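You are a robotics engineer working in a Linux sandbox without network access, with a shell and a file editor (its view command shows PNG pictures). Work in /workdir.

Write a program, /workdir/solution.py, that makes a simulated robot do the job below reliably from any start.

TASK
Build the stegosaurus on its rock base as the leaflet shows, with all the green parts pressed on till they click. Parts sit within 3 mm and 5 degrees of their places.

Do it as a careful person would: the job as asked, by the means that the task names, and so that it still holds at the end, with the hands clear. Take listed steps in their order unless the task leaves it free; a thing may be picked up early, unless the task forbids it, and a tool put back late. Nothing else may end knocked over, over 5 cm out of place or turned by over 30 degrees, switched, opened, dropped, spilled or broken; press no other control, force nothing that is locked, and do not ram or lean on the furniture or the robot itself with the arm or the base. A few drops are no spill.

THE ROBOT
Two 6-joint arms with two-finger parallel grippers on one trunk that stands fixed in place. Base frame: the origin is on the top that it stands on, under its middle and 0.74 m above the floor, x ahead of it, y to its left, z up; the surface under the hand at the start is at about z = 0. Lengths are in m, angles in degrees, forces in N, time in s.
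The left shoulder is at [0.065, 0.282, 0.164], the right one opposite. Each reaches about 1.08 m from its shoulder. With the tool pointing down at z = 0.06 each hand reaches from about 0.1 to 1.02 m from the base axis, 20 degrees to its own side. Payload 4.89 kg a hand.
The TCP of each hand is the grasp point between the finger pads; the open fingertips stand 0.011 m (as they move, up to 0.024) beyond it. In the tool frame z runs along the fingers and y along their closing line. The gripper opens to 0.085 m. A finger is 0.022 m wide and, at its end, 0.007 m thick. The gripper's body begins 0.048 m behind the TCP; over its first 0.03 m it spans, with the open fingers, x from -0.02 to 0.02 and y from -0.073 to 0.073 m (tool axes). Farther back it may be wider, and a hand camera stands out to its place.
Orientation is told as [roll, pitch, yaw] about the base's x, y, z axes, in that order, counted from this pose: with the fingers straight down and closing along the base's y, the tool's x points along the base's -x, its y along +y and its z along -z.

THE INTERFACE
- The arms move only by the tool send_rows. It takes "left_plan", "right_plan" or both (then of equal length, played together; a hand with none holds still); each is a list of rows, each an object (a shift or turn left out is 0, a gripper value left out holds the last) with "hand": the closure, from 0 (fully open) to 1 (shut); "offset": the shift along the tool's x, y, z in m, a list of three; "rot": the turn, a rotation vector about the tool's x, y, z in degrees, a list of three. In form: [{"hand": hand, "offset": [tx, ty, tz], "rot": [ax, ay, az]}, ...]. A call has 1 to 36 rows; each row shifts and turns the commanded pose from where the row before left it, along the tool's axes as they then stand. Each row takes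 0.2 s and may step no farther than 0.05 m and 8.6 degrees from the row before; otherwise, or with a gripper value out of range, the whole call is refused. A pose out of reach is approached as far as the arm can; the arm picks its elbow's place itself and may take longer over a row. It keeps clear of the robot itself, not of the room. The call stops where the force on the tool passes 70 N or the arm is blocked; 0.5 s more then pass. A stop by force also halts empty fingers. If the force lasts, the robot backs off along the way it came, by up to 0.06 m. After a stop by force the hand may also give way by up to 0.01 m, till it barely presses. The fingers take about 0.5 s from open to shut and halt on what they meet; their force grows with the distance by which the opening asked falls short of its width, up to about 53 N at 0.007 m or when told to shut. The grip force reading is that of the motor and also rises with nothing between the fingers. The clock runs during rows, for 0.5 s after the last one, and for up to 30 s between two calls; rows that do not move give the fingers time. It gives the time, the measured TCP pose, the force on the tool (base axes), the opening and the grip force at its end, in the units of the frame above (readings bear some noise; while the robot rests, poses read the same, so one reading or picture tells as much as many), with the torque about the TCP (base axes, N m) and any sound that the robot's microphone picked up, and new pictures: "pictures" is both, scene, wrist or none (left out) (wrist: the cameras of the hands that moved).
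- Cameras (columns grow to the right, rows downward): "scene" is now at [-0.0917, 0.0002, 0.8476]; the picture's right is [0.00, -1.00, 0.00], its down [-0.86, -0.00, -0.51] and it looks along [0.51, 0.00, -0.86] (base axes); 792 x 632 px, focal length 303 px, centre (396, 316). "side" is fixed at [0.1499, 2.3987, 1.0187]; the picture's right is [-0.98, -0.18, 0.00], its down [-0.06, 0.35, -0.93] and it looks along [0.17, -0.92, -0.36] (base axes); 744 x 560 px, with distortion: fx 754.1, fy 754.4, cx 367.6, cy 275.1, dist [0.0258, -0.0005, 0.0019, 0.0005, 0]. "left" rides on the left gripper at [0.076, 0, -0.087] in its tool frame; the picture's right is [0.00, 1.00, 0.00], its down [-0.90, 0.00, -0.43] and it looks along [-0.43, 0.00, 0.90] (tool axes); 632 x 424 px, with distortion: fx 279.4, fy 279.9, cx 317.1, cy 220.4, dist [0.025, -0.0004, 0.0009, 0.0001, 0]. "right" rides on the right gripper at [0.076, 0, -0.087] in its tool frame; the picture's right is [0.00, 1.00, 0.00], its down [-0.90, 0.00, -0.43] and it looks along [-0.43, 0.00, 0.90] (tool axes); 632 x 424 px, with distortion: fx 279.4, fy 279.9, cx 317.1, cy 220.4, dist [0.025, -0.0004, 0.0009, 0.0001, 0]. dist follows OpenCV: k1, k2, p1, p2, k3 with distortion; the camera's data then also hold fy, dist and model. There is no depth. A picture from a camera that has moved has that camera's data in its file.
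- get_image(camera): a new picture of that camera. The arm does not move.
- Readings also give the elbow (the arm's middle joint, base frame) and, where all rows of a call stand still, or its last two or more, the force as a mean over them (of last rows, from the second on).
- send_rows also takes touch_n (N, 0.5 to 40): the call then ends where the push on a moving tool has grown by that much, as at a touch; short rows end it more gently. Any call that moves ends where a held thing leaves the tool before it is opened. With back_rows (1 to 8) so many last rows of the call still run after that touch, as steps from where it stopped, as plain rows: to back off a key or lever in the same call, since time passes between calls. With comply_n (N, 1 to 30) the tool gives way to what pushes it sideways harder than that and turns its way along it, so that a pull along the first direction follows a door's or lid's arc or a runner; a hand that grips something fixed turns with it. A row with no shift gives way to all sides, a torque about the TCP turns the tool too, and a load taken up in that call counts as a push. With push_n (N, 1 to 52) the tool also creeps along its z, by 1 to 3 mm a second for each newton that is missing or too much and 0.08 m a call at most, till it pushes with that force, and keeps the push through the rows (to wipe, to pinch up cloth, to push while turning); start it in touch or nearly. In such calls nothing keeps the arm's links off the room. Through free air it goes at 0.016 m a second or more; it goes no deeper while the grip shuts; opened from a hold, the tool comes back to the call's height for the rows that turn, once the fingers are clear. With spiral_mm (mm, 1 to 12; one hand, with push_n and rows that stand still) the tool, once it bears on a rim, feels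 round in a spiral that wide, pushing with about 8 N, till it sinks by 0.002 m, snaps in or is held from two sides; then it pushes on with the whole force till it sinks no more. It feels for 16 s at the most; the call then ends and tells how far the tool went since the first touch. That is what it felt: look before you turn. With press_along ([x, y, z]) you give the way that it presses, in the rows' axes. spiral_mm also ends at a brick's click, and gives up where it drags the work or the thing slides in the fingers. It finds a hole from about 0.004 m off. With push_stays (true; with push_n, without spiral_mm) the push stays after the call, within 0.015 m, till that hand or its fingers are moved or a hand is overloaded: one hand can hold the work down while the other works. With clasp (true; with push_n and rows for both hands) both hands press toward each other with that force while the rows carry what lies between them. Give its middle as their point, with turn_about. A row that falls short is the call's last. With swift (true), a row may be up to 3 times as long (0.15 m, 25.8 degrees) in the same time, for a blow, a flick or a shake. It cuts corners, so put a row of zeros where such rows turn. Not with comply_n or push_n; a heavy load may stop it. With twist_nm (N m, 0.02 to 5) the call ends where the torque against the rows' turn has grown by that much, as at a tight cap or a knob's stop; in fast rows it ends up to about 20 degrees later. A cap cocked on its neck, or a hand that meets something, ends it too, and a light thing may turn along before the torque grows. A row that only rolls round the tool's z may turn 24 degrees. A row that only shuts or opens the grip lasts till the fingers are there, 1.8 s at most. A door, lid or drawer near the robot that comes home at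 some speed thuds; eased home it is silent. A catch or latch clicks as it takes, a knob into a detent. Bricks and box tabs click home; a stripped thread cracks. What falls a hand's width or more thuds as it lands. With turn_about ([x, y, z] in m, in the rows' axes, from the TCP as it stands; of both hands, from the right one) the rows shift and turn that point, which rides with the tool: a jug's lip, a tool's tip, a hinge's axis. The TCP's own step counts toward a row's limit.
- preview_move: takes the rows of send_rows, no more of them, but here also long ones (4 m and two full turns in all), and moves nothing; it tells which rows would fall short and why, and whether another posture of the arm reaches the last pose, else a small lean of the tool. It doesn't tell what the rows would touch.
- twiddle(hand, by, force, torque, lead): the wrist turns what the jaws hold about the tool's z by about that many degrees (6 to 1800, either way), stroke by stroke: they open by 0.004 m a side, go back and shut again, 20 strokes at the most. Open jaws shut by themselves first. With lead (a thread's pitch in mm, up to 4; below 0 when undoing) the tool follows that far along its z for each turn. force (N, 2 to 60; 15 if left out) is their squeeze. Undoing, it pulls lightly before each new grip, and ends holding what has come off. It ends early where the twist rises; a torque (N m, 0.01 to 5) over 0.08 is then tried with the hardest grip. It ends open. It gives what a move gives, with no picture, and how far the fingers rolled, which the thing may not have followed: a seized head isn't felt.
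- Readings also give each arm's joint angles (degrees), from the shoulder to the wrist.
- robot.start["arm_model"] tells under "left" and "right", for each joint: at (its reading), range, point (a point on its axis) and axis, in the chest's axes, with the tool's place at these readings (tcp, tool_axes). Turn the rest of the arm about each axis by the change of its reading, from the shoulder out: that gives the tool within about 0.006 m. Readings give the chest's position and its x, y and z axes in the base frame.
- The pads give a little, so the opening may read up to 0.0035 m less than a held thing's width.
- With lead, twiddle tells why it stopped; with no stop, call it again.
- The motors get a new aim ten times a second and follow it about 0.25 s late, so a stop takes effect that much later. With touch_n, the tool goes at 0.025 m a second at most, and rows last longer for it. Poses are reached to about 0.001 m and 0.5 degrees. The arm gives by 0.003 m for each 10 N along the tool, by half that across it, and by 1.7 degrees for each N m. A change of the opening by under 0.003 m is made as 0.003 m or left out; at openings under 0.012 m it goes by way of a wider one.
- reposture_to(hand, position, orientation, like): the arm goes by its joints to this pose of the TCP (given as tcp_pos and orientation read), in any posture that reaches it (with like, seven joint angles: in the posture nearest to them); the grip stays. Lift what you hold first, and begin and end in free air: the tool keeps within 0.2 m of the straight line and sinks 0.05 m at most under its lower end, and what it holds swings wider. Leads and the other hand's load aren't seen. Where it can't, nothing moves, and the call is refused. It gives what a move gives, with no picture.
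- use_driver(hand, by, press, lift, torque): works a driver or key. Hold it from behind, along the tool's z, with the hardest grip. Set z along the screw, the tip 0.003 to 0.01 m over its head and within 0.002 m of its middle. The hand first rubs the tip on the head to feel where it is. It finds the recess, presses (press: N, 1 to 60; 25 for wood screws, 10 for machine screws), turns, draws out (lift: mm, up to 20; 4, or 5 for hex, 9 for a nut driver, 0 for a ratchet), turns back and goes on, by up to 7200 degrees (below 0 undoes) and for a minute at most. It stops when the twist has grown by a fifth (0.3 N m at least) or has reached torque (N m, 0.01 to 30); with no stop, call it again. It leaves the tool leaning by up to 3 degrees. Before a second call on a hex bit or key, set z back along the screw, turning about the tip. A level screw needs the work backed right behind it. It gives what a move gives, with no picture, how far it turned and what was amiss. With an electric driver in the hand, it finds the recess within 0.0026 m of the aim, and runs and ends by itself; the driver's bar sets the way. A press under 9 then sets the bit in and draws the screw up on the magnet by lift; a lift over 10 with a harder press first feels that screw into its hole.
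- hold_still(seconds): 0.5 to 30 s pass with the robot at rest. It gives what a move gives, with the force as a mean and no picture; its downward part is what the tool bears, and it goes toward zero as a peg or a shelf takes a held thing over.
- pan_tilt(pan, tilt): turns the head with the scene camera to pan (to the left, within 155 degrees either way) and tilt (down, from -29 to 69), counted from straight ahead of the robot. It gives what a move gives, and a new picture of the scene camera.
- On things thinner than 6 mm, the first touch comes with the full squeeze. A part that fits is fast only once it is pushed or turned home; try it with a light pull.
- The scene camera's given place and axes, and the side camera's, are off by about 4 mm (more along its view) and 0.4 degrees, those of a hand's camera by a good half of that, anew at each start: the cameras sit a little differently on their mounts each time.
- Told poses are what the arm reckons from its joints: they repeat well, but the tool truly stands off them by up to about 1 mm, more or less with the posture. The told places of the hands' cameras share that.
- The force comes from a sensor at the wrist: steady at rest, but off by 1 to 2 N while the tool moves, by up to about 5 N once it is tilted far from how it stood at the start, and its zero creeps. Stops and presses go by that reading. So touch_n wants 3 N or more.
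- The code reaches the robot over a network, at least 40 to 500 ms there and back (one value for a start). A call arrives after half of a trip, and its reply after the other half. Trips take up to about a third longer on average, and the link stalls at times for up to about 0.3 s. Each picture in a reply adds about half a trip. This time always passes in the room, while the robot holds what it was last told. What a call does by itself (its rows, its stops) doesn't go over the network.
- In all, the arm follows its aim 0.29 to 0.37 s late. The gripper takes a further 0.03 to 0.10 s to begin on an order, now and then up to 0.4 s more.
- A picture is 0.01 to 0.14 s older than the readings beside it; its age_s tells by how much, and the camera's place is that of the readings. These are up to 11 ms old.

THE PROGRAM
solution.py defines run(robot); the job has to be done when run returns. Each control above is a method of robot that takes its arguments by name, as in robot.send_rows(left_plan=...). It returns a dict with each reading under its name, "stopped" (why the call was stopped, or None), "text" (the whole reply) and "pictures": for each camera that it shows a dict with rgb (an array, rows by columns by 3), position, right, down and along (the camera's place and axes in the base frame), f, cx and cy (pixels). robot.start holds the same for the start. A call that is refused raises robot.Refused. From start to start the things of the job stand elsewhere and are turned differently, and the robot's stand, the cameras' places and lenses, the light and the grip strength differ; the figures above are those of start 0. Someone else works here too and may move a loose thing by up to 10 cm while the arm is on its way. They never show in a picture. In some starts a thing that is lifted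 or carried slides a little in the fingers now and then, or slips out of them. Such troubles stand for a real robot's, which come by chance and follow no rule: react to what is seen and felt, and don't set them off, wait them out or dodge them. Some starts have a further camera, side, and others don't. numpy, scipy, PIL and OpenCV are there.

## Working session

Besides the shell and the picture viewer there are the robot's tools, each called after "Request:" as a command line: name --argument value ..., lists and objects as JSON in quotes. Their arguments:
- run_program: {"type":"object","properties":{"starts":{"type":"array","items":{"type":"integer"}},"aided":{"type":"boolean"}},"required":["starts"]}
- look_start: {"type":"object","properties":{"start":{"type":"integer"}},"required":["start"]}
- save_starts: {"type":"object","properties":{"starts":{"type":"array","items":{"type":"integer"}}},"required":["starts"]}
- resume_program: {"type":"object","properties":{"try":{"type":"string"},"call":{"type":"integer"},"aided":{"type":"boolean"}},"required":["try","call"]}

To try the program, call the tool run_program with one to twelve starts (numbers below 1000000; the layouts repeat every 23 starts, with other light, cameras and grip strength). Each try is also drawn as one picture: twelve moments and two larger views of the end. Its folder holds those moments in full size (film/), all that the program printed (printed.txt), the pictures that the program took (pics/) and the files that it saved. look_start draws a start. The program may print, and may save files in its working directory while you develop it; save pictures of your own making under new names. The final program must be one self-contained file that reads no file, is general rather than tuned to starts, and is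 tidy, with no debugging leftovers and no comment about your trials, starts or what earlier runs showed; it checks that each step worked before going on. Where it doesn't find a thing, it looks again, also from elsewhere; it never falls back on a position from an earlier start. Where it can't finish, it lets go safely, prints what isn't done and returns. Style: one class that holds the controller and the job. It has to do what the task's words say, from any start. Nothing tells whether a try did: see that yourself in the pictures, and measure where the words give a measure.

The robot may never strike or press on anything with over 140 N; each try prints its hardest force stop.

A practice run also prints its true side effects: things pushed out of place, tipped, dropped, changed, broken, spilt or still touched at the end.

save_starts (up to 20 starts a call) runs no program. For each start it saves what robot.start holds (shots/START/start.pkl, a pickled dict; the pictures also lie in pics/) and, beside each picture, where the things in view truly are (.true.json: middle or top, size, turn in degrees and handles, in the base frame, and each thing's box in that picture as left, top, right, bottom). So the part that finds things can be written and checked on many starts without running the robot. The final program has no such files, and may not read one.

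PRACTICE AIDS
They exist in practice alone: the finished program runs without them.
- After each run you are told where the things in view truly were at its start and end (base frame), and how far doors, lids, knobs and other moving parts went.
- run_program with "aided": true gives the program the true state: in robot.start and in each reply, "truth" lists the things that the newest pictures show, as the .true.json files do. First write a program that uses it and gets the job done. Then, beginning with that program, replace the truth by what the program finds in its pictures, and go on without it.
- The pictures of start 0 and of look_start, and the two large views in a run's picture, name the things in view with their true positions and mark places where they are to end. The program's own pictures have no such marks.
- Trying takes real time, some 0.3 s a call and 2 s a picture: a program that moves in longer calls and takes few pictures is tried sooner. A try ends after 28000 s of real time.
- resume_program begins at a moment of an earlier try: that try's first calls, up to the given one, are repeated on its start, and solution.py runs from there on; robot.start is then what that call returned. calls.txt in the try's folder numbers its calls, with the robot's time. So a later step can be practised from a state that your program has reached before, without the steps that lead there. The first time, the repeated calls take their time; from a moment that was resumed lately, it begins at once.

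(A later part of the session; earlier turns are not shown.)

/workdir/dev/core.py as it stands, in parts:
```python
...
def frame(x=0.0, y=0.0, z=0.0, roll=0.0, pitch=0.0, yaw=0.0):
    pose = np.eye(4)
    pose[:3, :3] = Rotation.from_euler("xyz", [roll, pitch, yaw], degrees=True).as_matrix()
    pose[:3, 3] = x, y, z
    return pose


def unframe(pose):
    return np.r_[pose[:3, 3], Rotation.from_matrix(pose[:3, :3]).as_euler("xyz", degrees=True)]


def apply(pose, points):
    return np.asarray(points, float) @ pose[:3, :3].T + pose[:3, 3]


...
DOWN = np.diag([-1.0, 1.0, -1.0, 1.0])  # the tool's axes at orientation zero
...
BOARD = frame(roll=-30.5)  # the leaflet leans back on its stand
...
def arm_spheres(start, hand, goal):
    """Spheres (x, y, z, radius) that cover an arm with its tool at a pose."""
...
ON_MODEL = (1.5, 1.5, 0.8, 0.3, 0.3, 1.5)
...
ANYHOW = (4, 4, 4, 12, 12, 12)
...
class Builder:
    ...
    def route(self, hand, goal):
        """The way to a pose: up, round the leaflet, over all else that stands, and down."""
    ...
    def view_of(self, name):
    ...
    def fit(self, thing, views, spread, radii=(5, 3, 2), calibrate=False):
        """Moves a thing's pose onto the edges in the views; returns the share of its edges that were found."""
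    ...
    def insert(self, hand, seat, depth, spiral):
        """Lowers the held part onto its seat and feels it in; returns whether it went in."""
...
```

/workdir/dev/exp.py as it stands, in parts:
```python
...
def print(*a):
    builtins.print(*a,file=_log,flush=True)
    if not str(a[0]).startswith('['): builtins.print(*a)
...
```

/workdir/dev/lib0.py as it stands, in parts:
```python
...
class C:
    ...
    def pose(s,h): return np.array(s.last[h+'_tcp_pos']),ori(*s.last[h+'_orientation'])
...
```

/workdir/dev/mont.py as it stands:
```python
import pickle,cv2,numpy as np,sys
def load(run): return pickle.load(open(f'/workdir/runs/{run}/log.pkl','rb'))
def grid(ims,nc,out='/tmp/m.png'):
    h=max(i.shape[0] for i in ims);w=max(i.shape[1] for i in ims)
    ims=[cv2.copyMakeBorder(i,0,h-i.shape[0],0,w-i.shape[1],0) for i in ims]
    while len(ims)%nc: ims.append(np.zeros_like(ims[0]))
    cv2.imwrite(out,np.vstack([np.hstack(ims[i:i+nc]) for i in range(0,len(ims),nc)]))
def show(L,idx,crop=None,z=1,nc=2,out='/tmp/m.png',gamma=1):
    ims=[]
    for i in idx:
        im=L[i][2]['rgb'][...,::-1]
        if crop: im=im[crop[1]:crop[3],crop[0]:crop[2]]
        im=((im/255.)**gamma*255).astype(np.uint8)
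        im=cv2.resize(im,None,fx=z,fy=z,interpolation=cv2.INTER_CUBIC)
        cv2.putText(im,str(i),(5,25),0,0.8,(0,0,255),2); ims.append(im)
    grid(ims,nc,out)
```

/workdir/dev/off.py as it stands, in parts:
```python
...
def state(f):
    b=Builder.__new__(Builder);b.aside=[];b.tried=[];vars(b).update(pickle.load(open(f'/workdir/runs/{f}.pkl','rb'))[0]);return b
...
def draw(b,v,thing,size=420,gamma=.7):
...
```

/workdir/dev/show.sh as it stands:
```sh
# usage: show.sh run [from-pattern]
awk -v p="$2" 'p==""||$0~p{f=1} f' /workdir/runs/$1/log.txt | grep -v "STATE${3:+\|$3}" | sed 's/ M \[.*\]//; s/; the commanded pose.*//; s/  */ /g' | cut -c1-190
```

View /workdir/runs/033_start30/film.png

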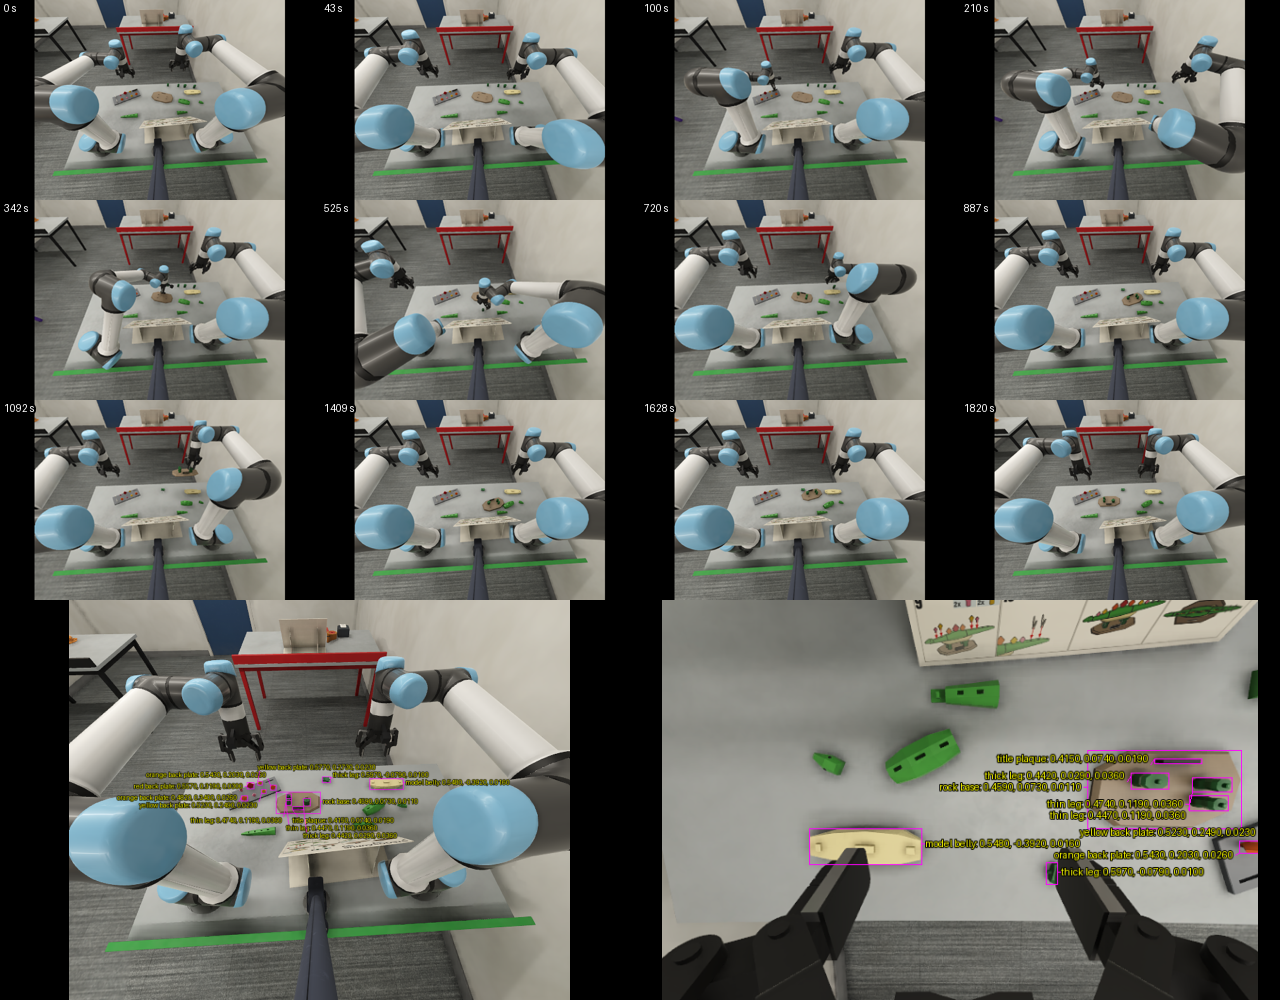

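```bash
cd /workdir; sh dev/show.sh 033_start41 "===== front orange" "agree\|stock\|best base\|best rack" | head -120 | cut -c1-175
```

```text
[881 1460] ===== front orange plate
[886 1468] best neck 0.91 [ 458.85 -154.79 73.79 0.15 0.41 112.04] d [ 0.15 -0.29 -0.27 0.08 0.26 -0.05]
[893 1479] grasp (0, 19) gap 7.5
[895 1484] fit orange plate 0.89 [487.5 166.64 3.99 0.32 -0.11 90.26] d [-0.23 -0.14 -0.68 0.07 0.01 0.02] 
[898 1489] closed left w 5 open 4.7 off [ 0.29 0.22 -0.02 -0.1 0.2 -0.04]
[901 1493] TEXT left stopped in row 5 (left hand): the held thing left the tool
front orange plate, attempt 1: stopped in row 5 (left hand): the held thing left the tool
[913 1515] best neck 0.91 [ 458.83 -154.16 73.46 0.15 0.6 112.19] d [ 0.6 -0.22 -0.33 -0. 0.19 0.16]
[920 1525] grasp (0, 19) gap 7.3
[922 1530] fit orange plate 0.92 [485.55 317.5 5.3 0.58 -0.05 90.24] d [ 0.04 -0.1 -0.36 0.07 0. -0.25] 
[925 1535] closed left w 5 open 4.7 off [0.01 0.11 0.69 0. 0. 0.34]
[929 1543] fit orange plate held 0.98 [ -0.46 -0.09 37.39 -179.84 -0.19 -0.73] d [-0.45 -0.15 0.11 -0.42 0.24 0.4 ] 
[929 1543] best back 0.79 [430.57 -87.64 74.56 0.06 -0.42 111.92] d [ 1.26 1.03 0.56 0.06 -0.42 -0.27]
[932 1552] push left 6 [-0.54 -0.24 0.03 -0.25 -0. 0.01] F [-1.5, 1.3, 7.1] open 4.7
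[933 1554] push left 1 [-0.57 -0.21 0.13 -0.25 -0.1 0.01] F [0.2, 0.0, 0.6] open 4.7
[936 1559] best back 0.82 [430.3 -88.21 75.41 0.2 0.14 111.58] d [-0.42 0.47 0.86 0.14 0.56 -0.34]
[936 1559] fit orange plate 0.96 [ 445.01 -123.13 97.34 0.01 0.03 111.49] d [ 0.12 -0.84 0.34 0.01 0.03 -0.09] 
[936 1559] ===== red plate
[939 1564] grasp (0, 19) gap 7.6
[941 1569] fit red plate 0.93 [546.21 267.94 5.16 0.44 0.06 90.81] d [ 0.04 0.16 0.21 0.06 -0.05 0.17] 
[944 1575] closed left w 5 open 4.7 off [0.03 0.48 0.25 0. 0.2 0.21]
[947 1579] TEXT left heard: thud
[947 1579] DROP red plate [487.8 12.24 178.06]
red plate, attempt 1: forced drop
[956 1596] STANDUP
[963 1611] STRAY red plate [487.8 12.24 178.06] 0.05 [487.42 14.1 14. 0. 0. 93.16] left mid [487.42 14.1 38.2 ]
[970 1628] STRAY red plate [540.35 190.14 10. ] 0.94 [524.11 175.09 12.3 -0.37 -0.02 96.27] left mid [523.96 175.06 36.5 ]
[971 1628] grasp (0, 19) gap 8.6
[972 1628] grasp (0, 19) gap 8.6
[974 1635] fit red plate 0.88 [524.06 174.96 12.25 -0.2 0.04 96.02] d [-0.12 0.06 -0.06 -0.2 0.04 -0.24] 
[977 1641] closed left w 5 open 4.7 off [-0.28 0.06 -0.37 0. 0.4 0.32]
[983 1650] best neck 0.89 [ 458.42 -153.77 73.3 0.11 0.37 112.21] d [ 0.82 -2.51 -0.7 0.11 0.37 -0.08]
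[990 1663] fit red plate held 0.93 [ 0.06 -0.2 38.34 -179.83 -0.5 -0.04] d [ 0.06 0.19 0.22 0.36 0.05 -0.29] 
[990 1663] best back 0.89 [430.4 -87.63 73.85 0.04 -0.3 111.74] d [ 0.83 0.94 -0.15 0.04 -0.3 -0.47]
[993 1673] push left 6 [ 0.14 -0.25 0.12 -0.13 -0. -0.21] F [1.9, -0.5, 7.0] open 4.7
[994 1675] push left 1 [ 0.1 -0.21 0.12 0.07 -0. -0.21] F [1.1, -0.7, 0.7] open 4.7
[997 1680] best back 0.78 [430.18 -87.5 75.11 0.12 -0.14 111.53] d [ 0.2 0.16 1.27 0.08 0.16 -0.21]
[997 1680] fit red plate 0.94 [430.84 -87.6 101.1 0.01 0. 111.66] d [-0.34 -0.58 0.1 0.01 0. 0.14] 
[997 1680] ===== hind orange plate
[1002 1688] grasp (0, 19) gap 7.2
[1004 1693] fit orange plate 0.69 [487.28 166.29 4.31 -0.75 0.06 89.04] d [-1.58 -0.52 -1.43 -0.01 -0.03 0.02] 
[1007 1698] closed left w 5 open 5.3 off [ 0.69 -0.01 -0.41 0.2 0. -0.26]
[1010 1703] TEXT left heard: thud, thud, thud, thud
[1010 1703] DROP orange plate [451.61 -37.47 184.01]
[1011 1704] TEXT left heard: thud
hind orange plate, attempt 1: forced drop
[1019 1720] STANDUP
[1026 1735] STRAY orange plate [451.61 -37.47 184.01] 0.24 [450.27 -40.48 13.99 0.02 -0. 122.42] left mid [450.27 -40.47 34.69]
[1033 1754] STRAY orange plate [423.28 -79.07 139.67] 0.45 [447.64 -35.48 11.68 4.34 -10.55 153.78] left mid [451.72 -35.74 31.97]
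hind orange plate, attempt 2: the stray orange plate is not to be seen
[1089 1840] best neck 0.90 [ 457.99 -153.35 73.18 0.18 0.28 112.01] d [-0.22 -1.69 -0.82 0.18 0.28 -0.01]
hind orange plate, attempt 3: no orange plate is to be seen in the rack
[1111 1876] STANDUP
[1118 1890] STRAY orange plate [481.97 172.84 21.45] 0.00 [481.21 171.65 0. 0. 0. -76.9 ] left mid [481.21 171.65 20.7 ]
[1127 1911] STRAY orange plate [429.96 -83.91 117.05] 0.00 [481.93 172.83 0. -0. 0. -75.92] left mid [481.93 172.83 20.7 ]
[1134 1929] STRAY orange plate [696.35 152.95 10. ] 0.00 [481.93 172.83 0. -0. 0. -75.92] left mid [481.93 172.83 20.7 ]
hind orange plate, attempt 4: the stray orange plate is not to be seen
[1188 2007] best neck 0.89 [ 457.46 -153.37 73.43 0.14 0.16 111.94] d [ 0.28 -1.22 -0.57 0.14 0.16 -0.16]
hind orange plate, attempt 5: no orange plate is to be seen in the rack
[1206 2036] STANDUP
[1213 2050] STRAY orange plate [481.82 172.83 21.34] 0.00 [481.56 171.84 -0. 0. 0. -79.97] left mid [481.56 171.84 20.7 ]
[1222 2071] STRAY orange plate [429.28 -81.48 121.29] 0.00 [481.76 172.83 0. -0. 0. -75.84] left mid [481.76 172.83 20.7 ]
[1229 2089] STRAY orange plate [696.89 155.86 10. ] 0.00 [481.76 172.83 0. -0. 0. -75.84] left mid [481.76 172.83 20.7 ]
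hind orange plate, attempt 6: the stray orange plate is not to be seen
[1283 2167] best neck 0.91 [ 457.38 -153.09 72.98 0.18 0.41 111.87] d [ 0.48 -1.3 -1.02 0.18 0.41 -0.08]
hind orange plate, attempt 7: no orange plate is to be seen in the rack
[1301 2197] STANDUP
[1308 2210] STRAY orange plate [482.93 173. 21.46] 0.01 [482.28 174.41 -0. 0. -0. -85.18] left mid [482.28 174.41 20.7 ]
[1317 2231] STRAY orange plate [429.58 -80.44 122.92] 0.00 [482.28 174.41 0. -0. 0. -85.18] left mid [482.28 174.41 20.7 ]
[1324 2249] STRAY orange plate [696.1 155.92 10. ] 0.00 [482.28 174.41 0. -0. 0. -85.18] left mid [482.28 174.41 20.7 ]
hind orange plate, attempt 8: the stray orange plate is not to be seen
[1378 2328] best neck 0.91 [ 456.87 -153.83 73.51 0.17 0.16 111.7 ] d [ 0.08 -0.4 -0.49 0.17 0.16 -0.37]
hind orange plate, attempt 9: no orange plate is to be seen in the rack
[1396 2357] STANDUP
[1403 2370] STRAY orange plate [481.83 172.88 21.45] 0.00 [480.47 171.85 -0. 0. 0. -77.4 ] left mid [480.47 171.85 20.7 ]
[1412 2391] STRAY orange plate [428.63 -80.03 120.14] 0.00 [481.79 172.88 0. -0. 0. -75.82] left mid [481.79 172.88 20.7 ]
hind orange plate, attempt 10: the stray orange plate is not to be seen
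[1466 2470] best neck 0.90 [ 457.39 -154.52 73.72 0.21 0.29 111.34] d [-1.06 -0.92 -0.28 0.21 0.29 -0.56]
hind orange plate, attempt 11: no orange plate is to be seen in the rack
[1484 2500] STANDUP
[1491 2513] STRAY orange plate [481.73 172.64 21.65] 0.00 [482.08 172.76 -0. -0. -0. -75.37] left mid [482.08 172.76 20.7 ]
[1500 2534] STRAY orange plate [429.66 -82.66 120.51] 0.00 [481.64 172.66 -0. 0. -0. -75.89] left mid [481.64 172.66 20.7 ]
[1507 2552] STRAY orange plate [695.59 153.32 10. ] 0.00 [481.69 172.65 0. -0. 0. -75.83] left mid [481.69 172.65 20.7 ]
hind orange plate, attempt 12: the stray orange plate is not to be seen
Stopped: no attempt worked for the hind orange plate
[1562 2631] SLIDE [303. -14. 0. 0. 0. 88.5] [304. -41. 0. 0. 0. 89.5]
Not fitted: hind orange plate, pink neck plate, yellow neck plate, yellow tail plate, pink tail plate, inner spike, outer spike
real 2495 s
```

```bash
cd /workdir; cat > /tmp/t_w.py <<'E'
import glob,pickle,sys,numpy as np
for run,lo,hi in (('033_start30',300,470),('032_start30',560,600)):
    for f in sorted(glob.glob('/workdir/runs/%s/v*.pkl'%run)):
        n=int(f.split('/')[-1][1:].split('_')[0]); h=f.split('_')[-1][:-4]
        if lo<=n<=hi:
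            r,P=pickle.load(open(f,'rb')); print(n,h,r[h+'_wrist_force'],r[h+'_opening'],np.round(r[h+'_orientation']),end=' | ')
            if n==379: print(r['text'],r['truth'][:2])
    print()
E
python3 /tmp/t_w.py | cut -c1-4000
```

```text
301 right [-1.0, 0.3, 0.3] 0.0481 [-0.  0.  8.] | 307 right [-0.7, 0.3, -0.1] 0.0335 [  0.  -0. -18.] | 308 right [-0.3, 0.5, 0.0] 0.0335 [  0.  -1. -18.] | 319 right [-0.7, 0.2, 0.3] 0.0848 [ -0.  -0. -90.] | 321 right [-0.7, 0.5, 0.0] 0.0848 [ 0. -0. 20.] | 323 right [-0.7, 0.8, 0.3] 0.0848 [ -0.   0. 130.] | 341 right [-1.2, 1.0, 1.2] 0.0848 [  0.  -0. -90.] | 343 right [-0.3, 1.2, 0.7] 0.0848 [ 0. -0. 20.] | 345 right [-0.3, 1.0, 0.6] 0.0848 [  0.   0. 130.] | 349 right [0.0, 0.6, 0.4] 0.0481 [ 0. -0.  1.] | 357 right [-0.7, 0.5, -0.4] 0.0335 [  0.   0. -17.] | 358 right [-1.0, 1.0, -0.4] 0.0335 [ -0.   0. -18.] | 374 right [0.7, 0.7, -0.1] 0.0 [  0.  -0. -17.] | 375 right [-1.4, 1.2, -0.3] 0.0 [  0.  -0. -17.] | 377 right [-1.1, 1.0, 0.3] 0.0853 [-0. -0. -0.] | 379 right [-0.5, 1.1, 0.6] 0.0481 [ 0.  0. 28.] | time: 712.0
left_tcp_pos: [0.4999, 0.3298, 0.3198]
left_orientation: [0.1, -0.2, 0.1]
left_wrist_force: [0.3, -0.6, 0.4]
left_mean force: [0.23, -0.51, 0.18]
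left_ft_torque: [0.08, 0.07, 0.01]
left_opening: 0.0321
left_grasp_force: 0.1
left_joint angles: [-5.7, -8.6, 0.0, 101.9, 93.5, 90.1, -5.6]
left_elbow: [-0.0019, 0.407, 0.5839]
right_tcp_pos: [0.6156, -0.4228, 0.0764]
right_orientation: [0.0, 0.4, 27.5]
right_wrist_force: [-0.5, 1.1, 0.6]
right_mean force: [-0.4, 0.97, 0.42]
right_ft_torque: [-0.14, -0.1, 0.02]
right_opening: 0.0481
right_grasp_force: 0.2
right_joint angles: [-14.1, 18.8, 0.0, 110.4, 128.9, 90.3, -41.7]
right_elbow: [0.1951, -0.4469, 0.5661]
right joints allow a turn about the tool's z of: [210.0, -130.0]
chest position: [0.0, -0.0, 0.164]
chest axes: [[1.0, 0.0, 0.0], [0.0, 1.0, 0.0], [0.0, 0.0, 1.0]]
head pan, tilt: [-2.9, 56.7] [{'name': 'rock base', 'centre': [0.499, -0.061, 0.011], 'size': [0.222, 0.12, 0.021], 'yaw': 73.0, 'tilt': 0, 'foot_top_z': [0.0, 0.021]}, {'name': 'model belly', 'centre': [0.544, -0.383, 0.016], 'size': [0.172, 0.058, 0.031], 'yaw': 89.0, 'tilt': 0, 'foot_top_z': [0.0, 0.031]}]
395 right [-0.5, 0.6, 0.2] 0.0853 [  0.  -0. -90.] | 397 right [-1.0, 1.0, 0.1] 0.0853 [ 0.  0. 20.] | 399 right [-0.2, 0.7, 0.0] 0.0853 [  0.   0. 130.] | 402 right [-0.4, 0.7, 0.2] 0.0853 [  0.   0. -90.] | 404 right [-0.1, 1.8, 0.3] 0.0853 [ 0.  0. 20.] | 406 right [-0.3, 1.2, -0.2] 0.0853 [  0.  -0. 130.] | 410 right [-0.3, 0.7, 1.2] 0.0483 [ 0. -0. 25.] | 428 right [-0.2, 0.3, -0.5] 0.0848 [ -0.  -0. -90.] | 430 right [0.0, 0.3, 0.4] 0.0848 [-0. -0. 20.] | 432 right [-0.5, 1.0, 0.9] 0.0848 [ -0.  -0. 130.] | 436 right [-0.1, 0.3, 0.7] 0.0481 [ -0.   0. -17.] | 444 right [0.0, 0.8, -6.8] 0.0335 [  0.  -0. -17.] | 445 right [0.1, 0.9, -6.2] 0.0335 [  0.   0. -18.] | 447 right [-0.2, 2.1, -6.6] 0.034 [-0. 15.  0.] | 449 right [0.6, 0.5, -6.4] 0.0335 [  0.  15. -50.] | 451 right [-0.4, 1.5, -6.2] 0.0335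 [ 0. 15. -0.] | 453 right [-0.3, 2.1, -5.8] 0.0335 [-0. 15.  0.] | 455 right [-1.1, 1.2, -5.8] 0.0335 [-0. 15.  0.] | 457 right [-0.7, 2.0, -5.8] 0.0335 [ 0. 15. -0.] | 
561 left [0.3, -0.9, 0.0] 0.0853 [  -0.    0. -130.] | 563 left [0.7, -0.6, 0.2] 0.0853 [ 0. -0. 90.] | 565 left [0.8, -0.3, -0.6] 0.0853 [ -0.  -0. -20.] | 567 left [0.3, -0.5, -0.1] 0.0853 [   0.    0. -130.] | 582 left [1.0, -0.4, -0.5] 0.0853 [ 0.  0. 90.] | 584 left [0.8, -0.2, -0.3] 0.0853 [ -0.   0. -20.] | 586 left [0.8, -0.4, -0.4] 0.0853 [   0.    0. -130.] | 
```

```bash
cd /workdir; cat > /tmp/t_w.py <<'E'
import sys; sys.path.insert(0,'/workdir/dev')
from off import *
import glob,os
run='033_start41'
b=state(run+'/hind_orange_plate')
ns=sorted(int(os.path.basename(g)[1:].split('_')[0]) for g in glob.glob('/workdir/runs/%s/v*.pkl'%run)); print([n for n in ns if 990<n<1030])
ims=[]
def rv4(n):
    f=glob.glob('/workdir/runs/%s/v%03d_*.pkl'%(run,n))[0];h=f.split('_')[-1][:-4]
    r,P=pickle.load(open(f,'rb'));r['pictures']={h:P};b.reply=r;return b.view_of(h),r
vs=[]
for n in (1001,1004):
    v,r=rv4(n); vs.append(v); print([t for t in r['truth'] if 'orange' in t['name'] or 'rack' in t['name']], r['left_wrist_force'])
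part=Record(kind='orange plate',pose=frame(487.28,166.29,4.31,yaw=89))
for sp in (ON_MODEL,(1.5,1.5,1.5,5,5,3),ANYHOW):
    part.pose=frame(487.28,166.29,4.31,yaw=89); print(b.fit(part,vs,sp,(4,3,2)),unframe(part.pose))
ims=[draw(b,v,part,400) for v in vs]
cv2.imwrite('/tmp/m.png',np.hstack(ims))
E
python3 /tmp/t_w.py
```

```text
[997, 999, 1001, 1004, 1022, 1024, 1026, 1029]
[{'name': 'orange back plate', 'centre': [0.488, 0.164, 0.027], 'size': [0.03, 0.005, 0.042], 'yaw': 91.0, 'tilt': 14, 'foot_top_z': [0.003, 0.051]}, {'name': 'orange back plate', 'centre': [0.446, -0.123, 0.118], 'size': [0.03, 0.005, 0.042], 'yaw': 112.0, 'tilt': 0, 'foot_top_z': [0.097, 0.139]}] [0.4, -0.6, -0.4]
[{'name': 'orange back plate', 'centre': [0.488, 0.164, 0.027], 'size': [0.03, 0.005, 0.042], 'yaw': 91.0, 'tilt': 14, 'foot_top_z': [0.003, 0.051]}, {'name': 'orange back plate', 'centre': [0.446, -0.123, 0.118], 'size': [0.03, 0.005, 0.042], 'yaw': 112.0, 'tilt': 0, 'foot_top_z': [0.097, 0.139]}] [0.2, -0.3, -0.6]
0.0 [487.28 166.29   4.31   0.     0.    89.  ]
0.0 [487.28 166.29   4.31   0.     0.    89.  ]
0.0 [487.28 166.29   4.31   0.     0.    89.  ]
```

```bash
cd /workdir; sh dev/show.sh 033_start43 "===== back" "agree\|stock\|best base\|best rack" | awk '/===== neck/{exit}1' | cut -c1-185
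```

```text
[534 970] ===== back
[537 973] grasp (0, 65) gap 32.1
[538 976] fit back 0.93 [ 428.4 -304.68 0.27 0.11 0.05 97.51] d [0.03 0. 0.15 0.01 0.01 0.03] 
[541 981] closed right w 51 open 50.4 off [-0.35 -0.24 -1.03 0.2 0. 0.21]
[544 986] DROP back [ 447.38 -134.18 113.97]
back, attempt 1: forced drop
[551 996] STANDUP
[558 1010] STRAY back [ 447.38 -134.18 113.97] 0.21 [ 447.12 -133.93 13.99 0.06 0.03 71.13] right mid [ 447.14 -133.93 32.49]
[565 1028] STRAY back [ 429.43 -289.61 10. ] 0.84 [ 448.16 -303.83 29.09 -130.47 -0.02 101.42] right mid [ 434.37 -306.61 17.09]
[581 1028] PINCH right [ 448.16 -303.83 29.09 -130.47 -0.02 101.42] tool [ 445.87 -338.86 54.92 -7.93 -19.82 -65.53] 28 hold [ -33.88 -25.61 -9.78 -134.62 22.45 -172.52]
[587 1052] closed right w 28 open 36.0 off [ 0.56 -0.89 -46.86 0.69 -0.2 -0.19]
back, attempt 2: the fingers did not get hold of the back
[593 1060] STANDUP
[600 1074] STRAY back [ 434.37 -306.61 17.09] 0.85 [ 445.55 -302.07 29.11 -130.4 0.01 104.67] right mid [ 431.93 -305.64 17.12]
[616 1074] PINCH right [ 445.55 -302.07 29.11 -130.4 0.01 104.67] tool [ 428.12 -271.62 54.95 8. -19.82 91.6 ] 28 hold [ 33.87 -25.61 -9.78 134.62 22.45 -7.49]
[620 1091] closed right w 28 open 24.5 off [-1.98 -1.42 -2.86 0.7 -0.18 -0.02]
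back, attempt 3: the back slipped out of the fingers
[628 1103] STANDUP
[635 1117] STRAY back [ 429.23 -305.62 28.77] 0.89 [ 453.65 -312.82 29.08 -130.42 0.04 107.92] right mid [ 440.25 -317.16 17.08]
[651 1117] PINCH right [ 453.65 -312.82 29.08 -130.42 0.04 107.92] tool [ 455.37 -347.88 54.91 -7.99 -19.82 -59.02] 28 hold [ -33.9 -25.58 -9.77 -134.63 22.42 -172.55]
[657 1141] closed right w 28 open 35.6 off [ 1.79 -1.16 -46.42 0.3 -0.22 -0.27]
back, attempt 4: the fingers did not get hold of the back
[663 1149] STANDUP
[670 1162] STRAY back [ 440.25 -317.16 17.08] 0.86 [ 433.13 -301.55 29. 130.32 -0.03 -43.48] right mid [ 423.43 -311.79 17.02]
[678 1162] PINCH right [ 433.13 -301.55 29. 130.32 -0.03 -43.48] tool [ 444.48 -327.1 56.95 8.09 19.82 149.62] 28 hold [ 25.82 28.24 -9.9 134.63 -22.43 -172.53]
[684 1180] closed right w 28 open 36.4 off [ -2.48 1.23 -47.17 -0.75 0.21 -0.14]
back, attempt 5: the fingers did not get hold of the back
[690 1190] STANDUP
[697 1204] STRAY back [ 423.43 -311.79 17.02] 0.86 [ 430.54 -302.49 29.26 130.38 -0.08 -40.01] right mid [ 421.49 -313.29 17.27]
[714 1204] PINCH right [ 430.54 -302.49 29.26 130.38 -0.08 -40.01] tool [ 428.45 -345.06 43.56 40.38 0. -39.94] 33 hold [ 25.79 32.86 16.62 -90. 0. -0.1 ]
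[720 1230] closed right w 33 open 40.9 off [ 1.17 -3.47 -44.62 -0.02 0.19 0.24]
back, attempt 6: the fingers did not get hold of the back
[726 1238] STANDUP
[733 1252] STRAY back [ 421.49 -313.29 17.27] 0.88 [ 437.66 -298.55 29.13 -130.43 0.12 135.19] right mid [ 427.75 -308.55 17.13]
[743 1252] PINCH right [ 437.66 -298.55 29.13 -130.43 0.12 135.19] tool [ 455.28 -328.91 54.96 -7.99 -19.82 -31.76] 28 hold [ -33.95 -25.53 -9.76 -134.66 22.36 -172.61]
[749 1274] closed right w 28 open 36.0 off [ 3.53 -1.02 -42.73 1.22 0.64 -0.62]
back, attempt 7: the fingers did not get hold of the back
[755 1282] STANDUP
[762 1296] STRAY back [ 427.75 -308.55 17.13] 0.86 [ 434.95 -298.04 29.07 -130.39 0.12 138.3 ] right mid [ 425.59 -308.58 17.08]
[776 1296] PINCH right [ 434.95 -298.04 29.07 -130.39 0.12 138.3 ] tool [ 475.02 -339.27 32.19 -9.81 19.73 -45.06] 42 hold [ -57.35 -4.96 1.2 -137.83 -15.19 166.65]
[780 1316] closed right w 42 open 41.9 off [ 0.29 0.24 -0.05 -0.26 -0.15 -0.13]
[781 1317] HANDOVER
[788 1333] fit back 0.76 [ 522.99 -197.47 98.56 -81.28 54.98 -15.82] d [ 0.18 -0.01 -0.64 -0. 0.61 -0.99] 
[791 1340] closed left w 51 open 50.8 off [ 0.39 -0.02 -0.34 0.03 0.3 0.26]
[795 1350] handed
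[795 1350] SETDOWN left
[799 1361] TEXT left stopped in row 11 (left hand): the force on the tool changed by as much as was asked
[800 1364] push left 1 [-113.92 -146.99 -50.45 -0.04 0.1 -155.02] F [0.7, -0.8, -0.2] open 50.8
[802 1367] set [ 499.82 -240.61 -0.26 -0.04 0.1 -90.31]
[811 1386] STRAY back [ 499.84 -240.64 18.24] 0.85 [ 500.06 -241.07 -0.23 0.04 0.1 90.11] right mid [ 500.08 -241.04 18.27]
[812 1386] grasp (0, 65) gap 50.1
[813 1386] grasp (0, 65) gap 50.1
[815 1392] fit back 0.90 [ 499.72 -241.2 0.24 0.17 0.13 90.08] d [-0.13 0.34 0.46 0.17 0.13 -0.03] 
[818 1399] closed right w 51 open 50.8 off [-0.2 0.43 0.24 -0.1 -0.2 0.28]
[823 1406] DROP back [ 461.73 -128.11 114.14]
back, attempt 8: forced drop
[830 1416] STANDUP
[837 1431] STRAY back [ 461.73 -128.11 114.14] 0.16 [ 461.72 -128.68 14.02 -0.01 0. 70.21] right mid [ 461.72 -128.68 32.52]
[844 1449] STRAY back [ 495.69 -228.31 10. ] 0.84 [ 499.62 -241.02 -0.21 0.04 0.05 90.5 ] right mid [ 499.64 -241.01 18.29]
[845 1449] grasp (0, 65) gap 50.4
[846 1449] grasp (0, 65) gap 50.4
[848 1455] fit back 0.83 [ 499.53 -241.1 -0.3 -0.17 -0.17 90.45] d [-0.08 0.09 -0.08 -0.17 -0.17 -0.04] 
[851 1462] closed right w 51 open 50.8 off [ 0.09 0.93 -0.7 0.1 0.1 -0.15]
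[857 1470] fit back held 0.86 [ -0.1 0.11 23.86 179.82 -0.18 179.77] d [-0.03 1.01 0.54 -0.11 0.45 0.38] 
[857 1470] best belly 0.81 [414.74 -74.88 50.77 -0.1 0.18 64.7 ] d [-0.66 -1.2 0.77 -0.1 0.18 -0. ]
[860 1477] push right 6 [ 0.47 -0.04 0.97 -0.18 -0.02 -0.07] F [-1.1, 0.3, 4.4] open 50.8
[861 1480] TEXT right heard: snap
[861 1480] push right 26 [ 0.65 -0.18 -0.23 -0.18 -0.02 -0.07] F [-6.1, -3.7, 24.9] open 50.8
[862 1483] push right 1 [ 0.69 -0.18 -0.13 -0.18 -0.12 -0.07] F [0.0, 0.0, 0.2] open 50.8
[865 1488] best belly 0.73 [415.15 -74.26 50.35 -0.11 0.01 64.8 ] d [ 0.73 -0.1 -0.41 -0.02 -0.17 0.11]
[865 1488] fit back 0.88 [414.97 -74.31 74.86 -0.14 0.23 64.52] d [-0.12 0.14 0.86 -0.14 0.23 -0.28] 
```

```bash
cd /workdir; sh dev/show.sh 033_start43 "===== red plate" "agree\|stock\|best base\|best rack" | head -36| cut -c1-260; echo; sh dev/show.sh 033_start45 "===== second front leg" "agree\|stock\|best base\|best rack" | head -24 | cut -c1-260
```

```text
[1403 2552] ===== red plate
[1406 2557] grasp (0, 19) gap 7.5
[1408 2562] fit red plate 0.90 [627.19 235.33 5.06 -0.21 0.15 100.22] d [-0.02 -0.26 -0.41 -0. 0.01 -0.32] 
[1411 2568] closed left w 5 open 4.9 off [ 0.09 0.28 0.15 0.1 -0.3 0.12]
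[1414 2572] TEXT left heard: thud
[1414 2572] DROP red plate [549.18 89.22 176.76]
red plate, attempt 1: forced drop
[1423 2588] STANDUP
[1430 2602] STRAY red plate [549.18 89.22 176.76] 0.58 [562.47 86.95 179.69 -11.85 -2.91 65.16] left mid [557.45 87.94 203.34]
[1437 2621] STRAY red plate [598.6 270.05 10. ] 0.77 [610.55 245.97 14.11 -89. 1.42 32.47] left mid [597.57 266.39 14.54]
[1438 2621] PINCH left [610.55 245.97 14.11 -89. 1.42 32.47] tool [590.95 269.77 36.15 -0.53 -0. -20.66] 30 hold [ -4.3 -21.39 30.99 87.79 53.1 -2.76]
[1442 2633] closed left w 30 open 30.1 off [-0.24 -0.2 0.25 0.17 0. 0.14]
[1443 2634] HANDOVER
[1449 2646] fit red plate 0.86 [453.94 192.29 86.31 -48.64 25.64 156.3 ] d [-0.49 0.96 0.49 -0.12 -0.5 2.27] 
[1452 2652] closed right w 5 open 5.2 off [-1.04 0.53 0.12 -0.11 0.05 0.73]
[1456 2660] handed
[1456 2660] SETDOWN right
[1460 2669] TEXT right stopped in row 11 (right hand): the force on the tool changed by as much as was asked
[1461 2672] push right 1 [ 275.94 92.78 -95.55 -0.12 0.1 -153.83] F [-1.2, 0.1, 0.5] open 4.9
[1463 2675] TEXT right the right upper arm leant on something, up to 48 N | hardest press of base, trunk or arm so far: 48 N
[1463 2675] set [440.12 180.73 1.84 -0.12 0.1 -90.31]
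red plate, attempt 2: a place is out of the right hand's reach
[1465 2677] TEXT left the right upper arm leant on something, up to 49 N | hardest press of base, trunk or arm so far: 49 N
[1467 2678] TEXT left the right upper arm leant on something, up to 50 N | hardest press of base, trunk or arm so far: 50 N
[1468 2680] TEXT right the right upper arm leant on something, up to 50 N | hardest press of base, trunk or arm so far: 50 N
red plate, attempt 3: a place is out of the right hand's reach
[1470 2682] TEXT left the right upper arm leant on something, up to 33 N | hardest press of base, trunk or arm so far: 50 N
[1472 2683] TEXT left the right upper arm leant on something, up to 33 N | hardest press of base, trunk or arm so far: 50 N
[1473 2684] TEXT right the right upper arm leant on something, up to 36 N | hardest press of base, trunk or arm so far: 50 N
red plate, attempt 4: a place is out of the right hand's reach
[1475 2686] TEXT left the right upper arm leant on something, up to 39 N | hardest press of base, trunk or arm so far: 50 N
[1477 2688] TEXT left the right upper arm leant on something, up to 39 N | hardest press of base, trunk or arm so far: 50 N
[1478 2689] TEXT right the right upper arm leant on something, up to 46 N | hardest press of base, trunk or arm so far: 50 N
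red plate, attempt 5: a place is out of the right hand's reach
[1480 2691] TEXT left the right upper arm leant on something, up to 49 N | hardest press of base, trunk or arm so far: 50 N
[1482 2692] TEXT left the right upper arm leant on something, up to 49 N | hardest press of base, trunk or arm so far: 50 N

[164 324] ===== second front leg
[167 327] grasp (0, 36) gap 48.7
[168 330] fit thin leg 0.78 [ 641.53 -359.5 -0.18 -0.07 0.07 56.45] d [-0.08 0.03 -0.05 -0. 0.01 0.44] 
[171 335] closed right w 22 open 21.7 off [-0.55 -0.16 -0.42 0. 0. -0.15]
[175 342] DROP thin leg [413.14 -81.66 93.92]
second front leg, attempt 1: forced drop
[182 351] STANDUP
[189 364] STRAY thin leg [413.14 -81.66 93.92] 0.16 [412.22 -82.1 13.99 0.01 0. 113.23] right mid [412.23 -82.09 35.49]
[196 381] STRAY thin leg [ 340. -205.87 10. ] 0.18 [411.12 -85.92 14. 0.01 -0.01 113.7 ] right mid [411.12 -85.92 35.5 ]
[205 399] STRAY thin leg [650.75 -48.47 10. ] 0.85 [652.64 -54.64 8.11 90.14 -0.02 149.18] left mid [663.65 -36.18 8.06]
[206 399] PINCH left [652.64 -54.64 8.11 90.14 -0.02 149.18] tool [670.82 -21.2 25.67 0.06 45. 67.97] 22 hold [ 1.53 17.66 37.99 -12.3 -44.47 -81.31]
[209 407] TEXT left the left upper arm leant on something, up to 69 N | hardest press of base, trunk or arm so far: 79 N
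second front leg, attempt 2: stopped in row 15 (left hand): the arm was blocked (upper arm on something outside)
[210 409] TEXT right the left upper arm leant on something, up to 7 N | hardest press of base, trunk or arm so far: 79 N
[212 410] TEXT right the left upper arm leant on something, up to 5 N | hardest press of base, trunk or arm so far: 79 N
[213 411] TEXT left the left upper arm leant on something, up to 9 N | hardest press of base, trunk or arm so far: 79 N
[215 415] TEXT left hardest press of base, trunk or arm so far: 79 N
[215 415] STANDUP
[218 420] TEXT left hardest press of base, trunk or arm so far: 79 N
[220 424] TEXT left hardest press of base, trunk or arm so far: 79 N
[222 429] TEXT left hardest press of base, trunk or arm so far: 79 N
[222 429] STRAY thin leg [663.65 -36.18 8.06] 0.81 [652.61 -54.48 8.25 -90.09 0.01 -30.96] left mid [663.67 -36.05 8.22]
[223 429] PINCH left [652.61 -54.48 8.25 -90.09 0.01 -30.96] tool [ 673.3 -15.39 25.67 -0.03 -45. -112.19] 22 hold [ -2.37 -17.49 44.14 12.29 44.42 -81.33]
[225 434] TEXT left hardest press of base, trunk or arm so far: 79 N
```

```bash
cd /workdir; cat > /tmp/t_r.py <<'E'
import sys; sys.path.insert(0,'/workdir/dev')
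from off import *
import glob,os
b=state('033_start45/stand_182'); print('leaflet',unframe(b.leaflet.pose),unframe(b.leaflet.home))
r=pickle.load(open('/workdir/runs/033_start45/v205_left.pkl','rb'))[0]; b.reply=r; print(r['left_joint angles'],r['left_elbow'])
tool=frame(670.82,-21.2,25.67,0.06,45,67.97)@DOWN
for g in [b.tool('left')]+b.route('left',tool@frame(z=-50))+[tool]:
    S=arm_spheres(b.start,'left',g); l=apply(inv(b.leaflet.pose@BOARD),S[:,:3]); d=norm(l-l.clip([-210,0,0],[210,3,297]),axis=1)-S[:,3]
    print(unframe(g@DOWN).round(),round(d.min()),d.argmin(),'elbow',S[29,:3].round(),S[30,:3].round())
print([x[:1]+x[1:] for x in [(k,v) for k,v in b.start['arm_model']['left'].items()]])
b=state('033_start43/stand_1423'); print('leaflet',unframe(b.leaflet.pose),unframe(b.leaflet.home))
E
python3 /tmp/t_r.py; grep -h "SLIDE" runs/033_start4[35]/log.txt; sed -n 205,212p runs/033_start45/calls.txt;  ls runs/033_start43/v14[4-9]*
```

```text
leaflet [288.  -11.    0.    0.    0.   85.5] [291.  -39.    0.    0.    0.   85.5]
[28.2, 40.7, 0.0, 70.8, 111.5, 90.1, -102.2] [0.3008, 0.283, 0.4858]
[ 651.  -48.  100.    0.    0. -130.] 28 21 elbow [239. 168. 486.] [301. 283. 486.]
[ 651.  -48.  100.    0.    0. -130.] 28 21 elbow [239. 168. 486.] [301. 283. 486.]
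[684.  12.  96.   0.  45.  68.] 13 20 elbow [315. 238. 482.] [337. 367. 482.]
[684.  12.  61.   0.  45.  68.] 10 20 elbow [329. 236. 470.] [350. 365. 470.]
[671. -21.  26.   0.  45.  68.] 4 20 elbow [335. 220. 454.] [362. 348. 454.]
[('at', [-11.52, 14.94, 0.0, 85.01, 99.95, 90.01, -11.53]), ('range', [[-170.0, 170.0], [-95.0, 112.0], [0.0, 0.0], [2.0, 164.0], [-66.0, 273.0], [-170.0, 170.0], [-175.0, 175.0]]), ('point', [[0.06, 0.42, 0.0], [0.0876, 0.2848, 0.0], [0.0876, 0.2848, 0.0], [0.1687, 0.435, 0.4107], [0.5471, 0.5121, 0.343], [0.5724, 0.3877, 0.343], [0.6704, 0.4077, 0.243]]), ('axis', [[0.0, 0.0, -1.0], [-0.1997, 0.9799, 0.0], [0.0, 0.0, 0.0], [-0.1997, 0.9799, 0.0], [0.1997, -0.9799, 0.0], [0.9799, 0.1997, 0.0002], [-0.0002, -0.0001, 1.0]]), ('slides', [False, False, False, False, False, False, False]), ('tcp', [0.6705, 0.4077, 0.101]), ('tool_axes', [[-1.0, 0.0002, -0.0002], [0.0002, 1.0, 0.0001], [0.0002, 0.0001, -1.0]])]
leaflet [271.   -1.    0.    0.    0.   90.5] [306. -66.   0.   0.   0.  90.]
[7 15] SLIDE [306. -66.   0.   0.   0.  90.] [306. -16.   0.   0.   0.  90.]
[27 53] SLIDE [303. -25.   0.   0.   0.  90.] [303. -15.   0.   0.   0.  90.]
[86 178] SLIDE [303.  -11.    0.    0.    0.   90.5] [272.91  -1.26   0.     0.     0.    90.5 ]
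[7 14] SLIDE [291.  -39.    0.    0.    0.   85.5] [294.14   0.88   0.     0.     0.    85.5 ]
[1050 2065] SLIDE [279.   -7.    0.    0.    0.   83.5] [291.  -39.    0.    0.    0.   85.5]
205 399.3 s send_rows
206 402.1 s preview_move
207 402.3 s preview_move
208 406.0 s send_rows
209 407.3 s send_rows
210 408.6 s send_rows
211 408.8 s preview_move
212 409.9 s send_rows
runs/033_start43/v1449_right.pkl
runs/033_start43/v144_left.pkl
runs/033_start43/v146_left.pkl
runs/033_start43/v149_left.pkl
```

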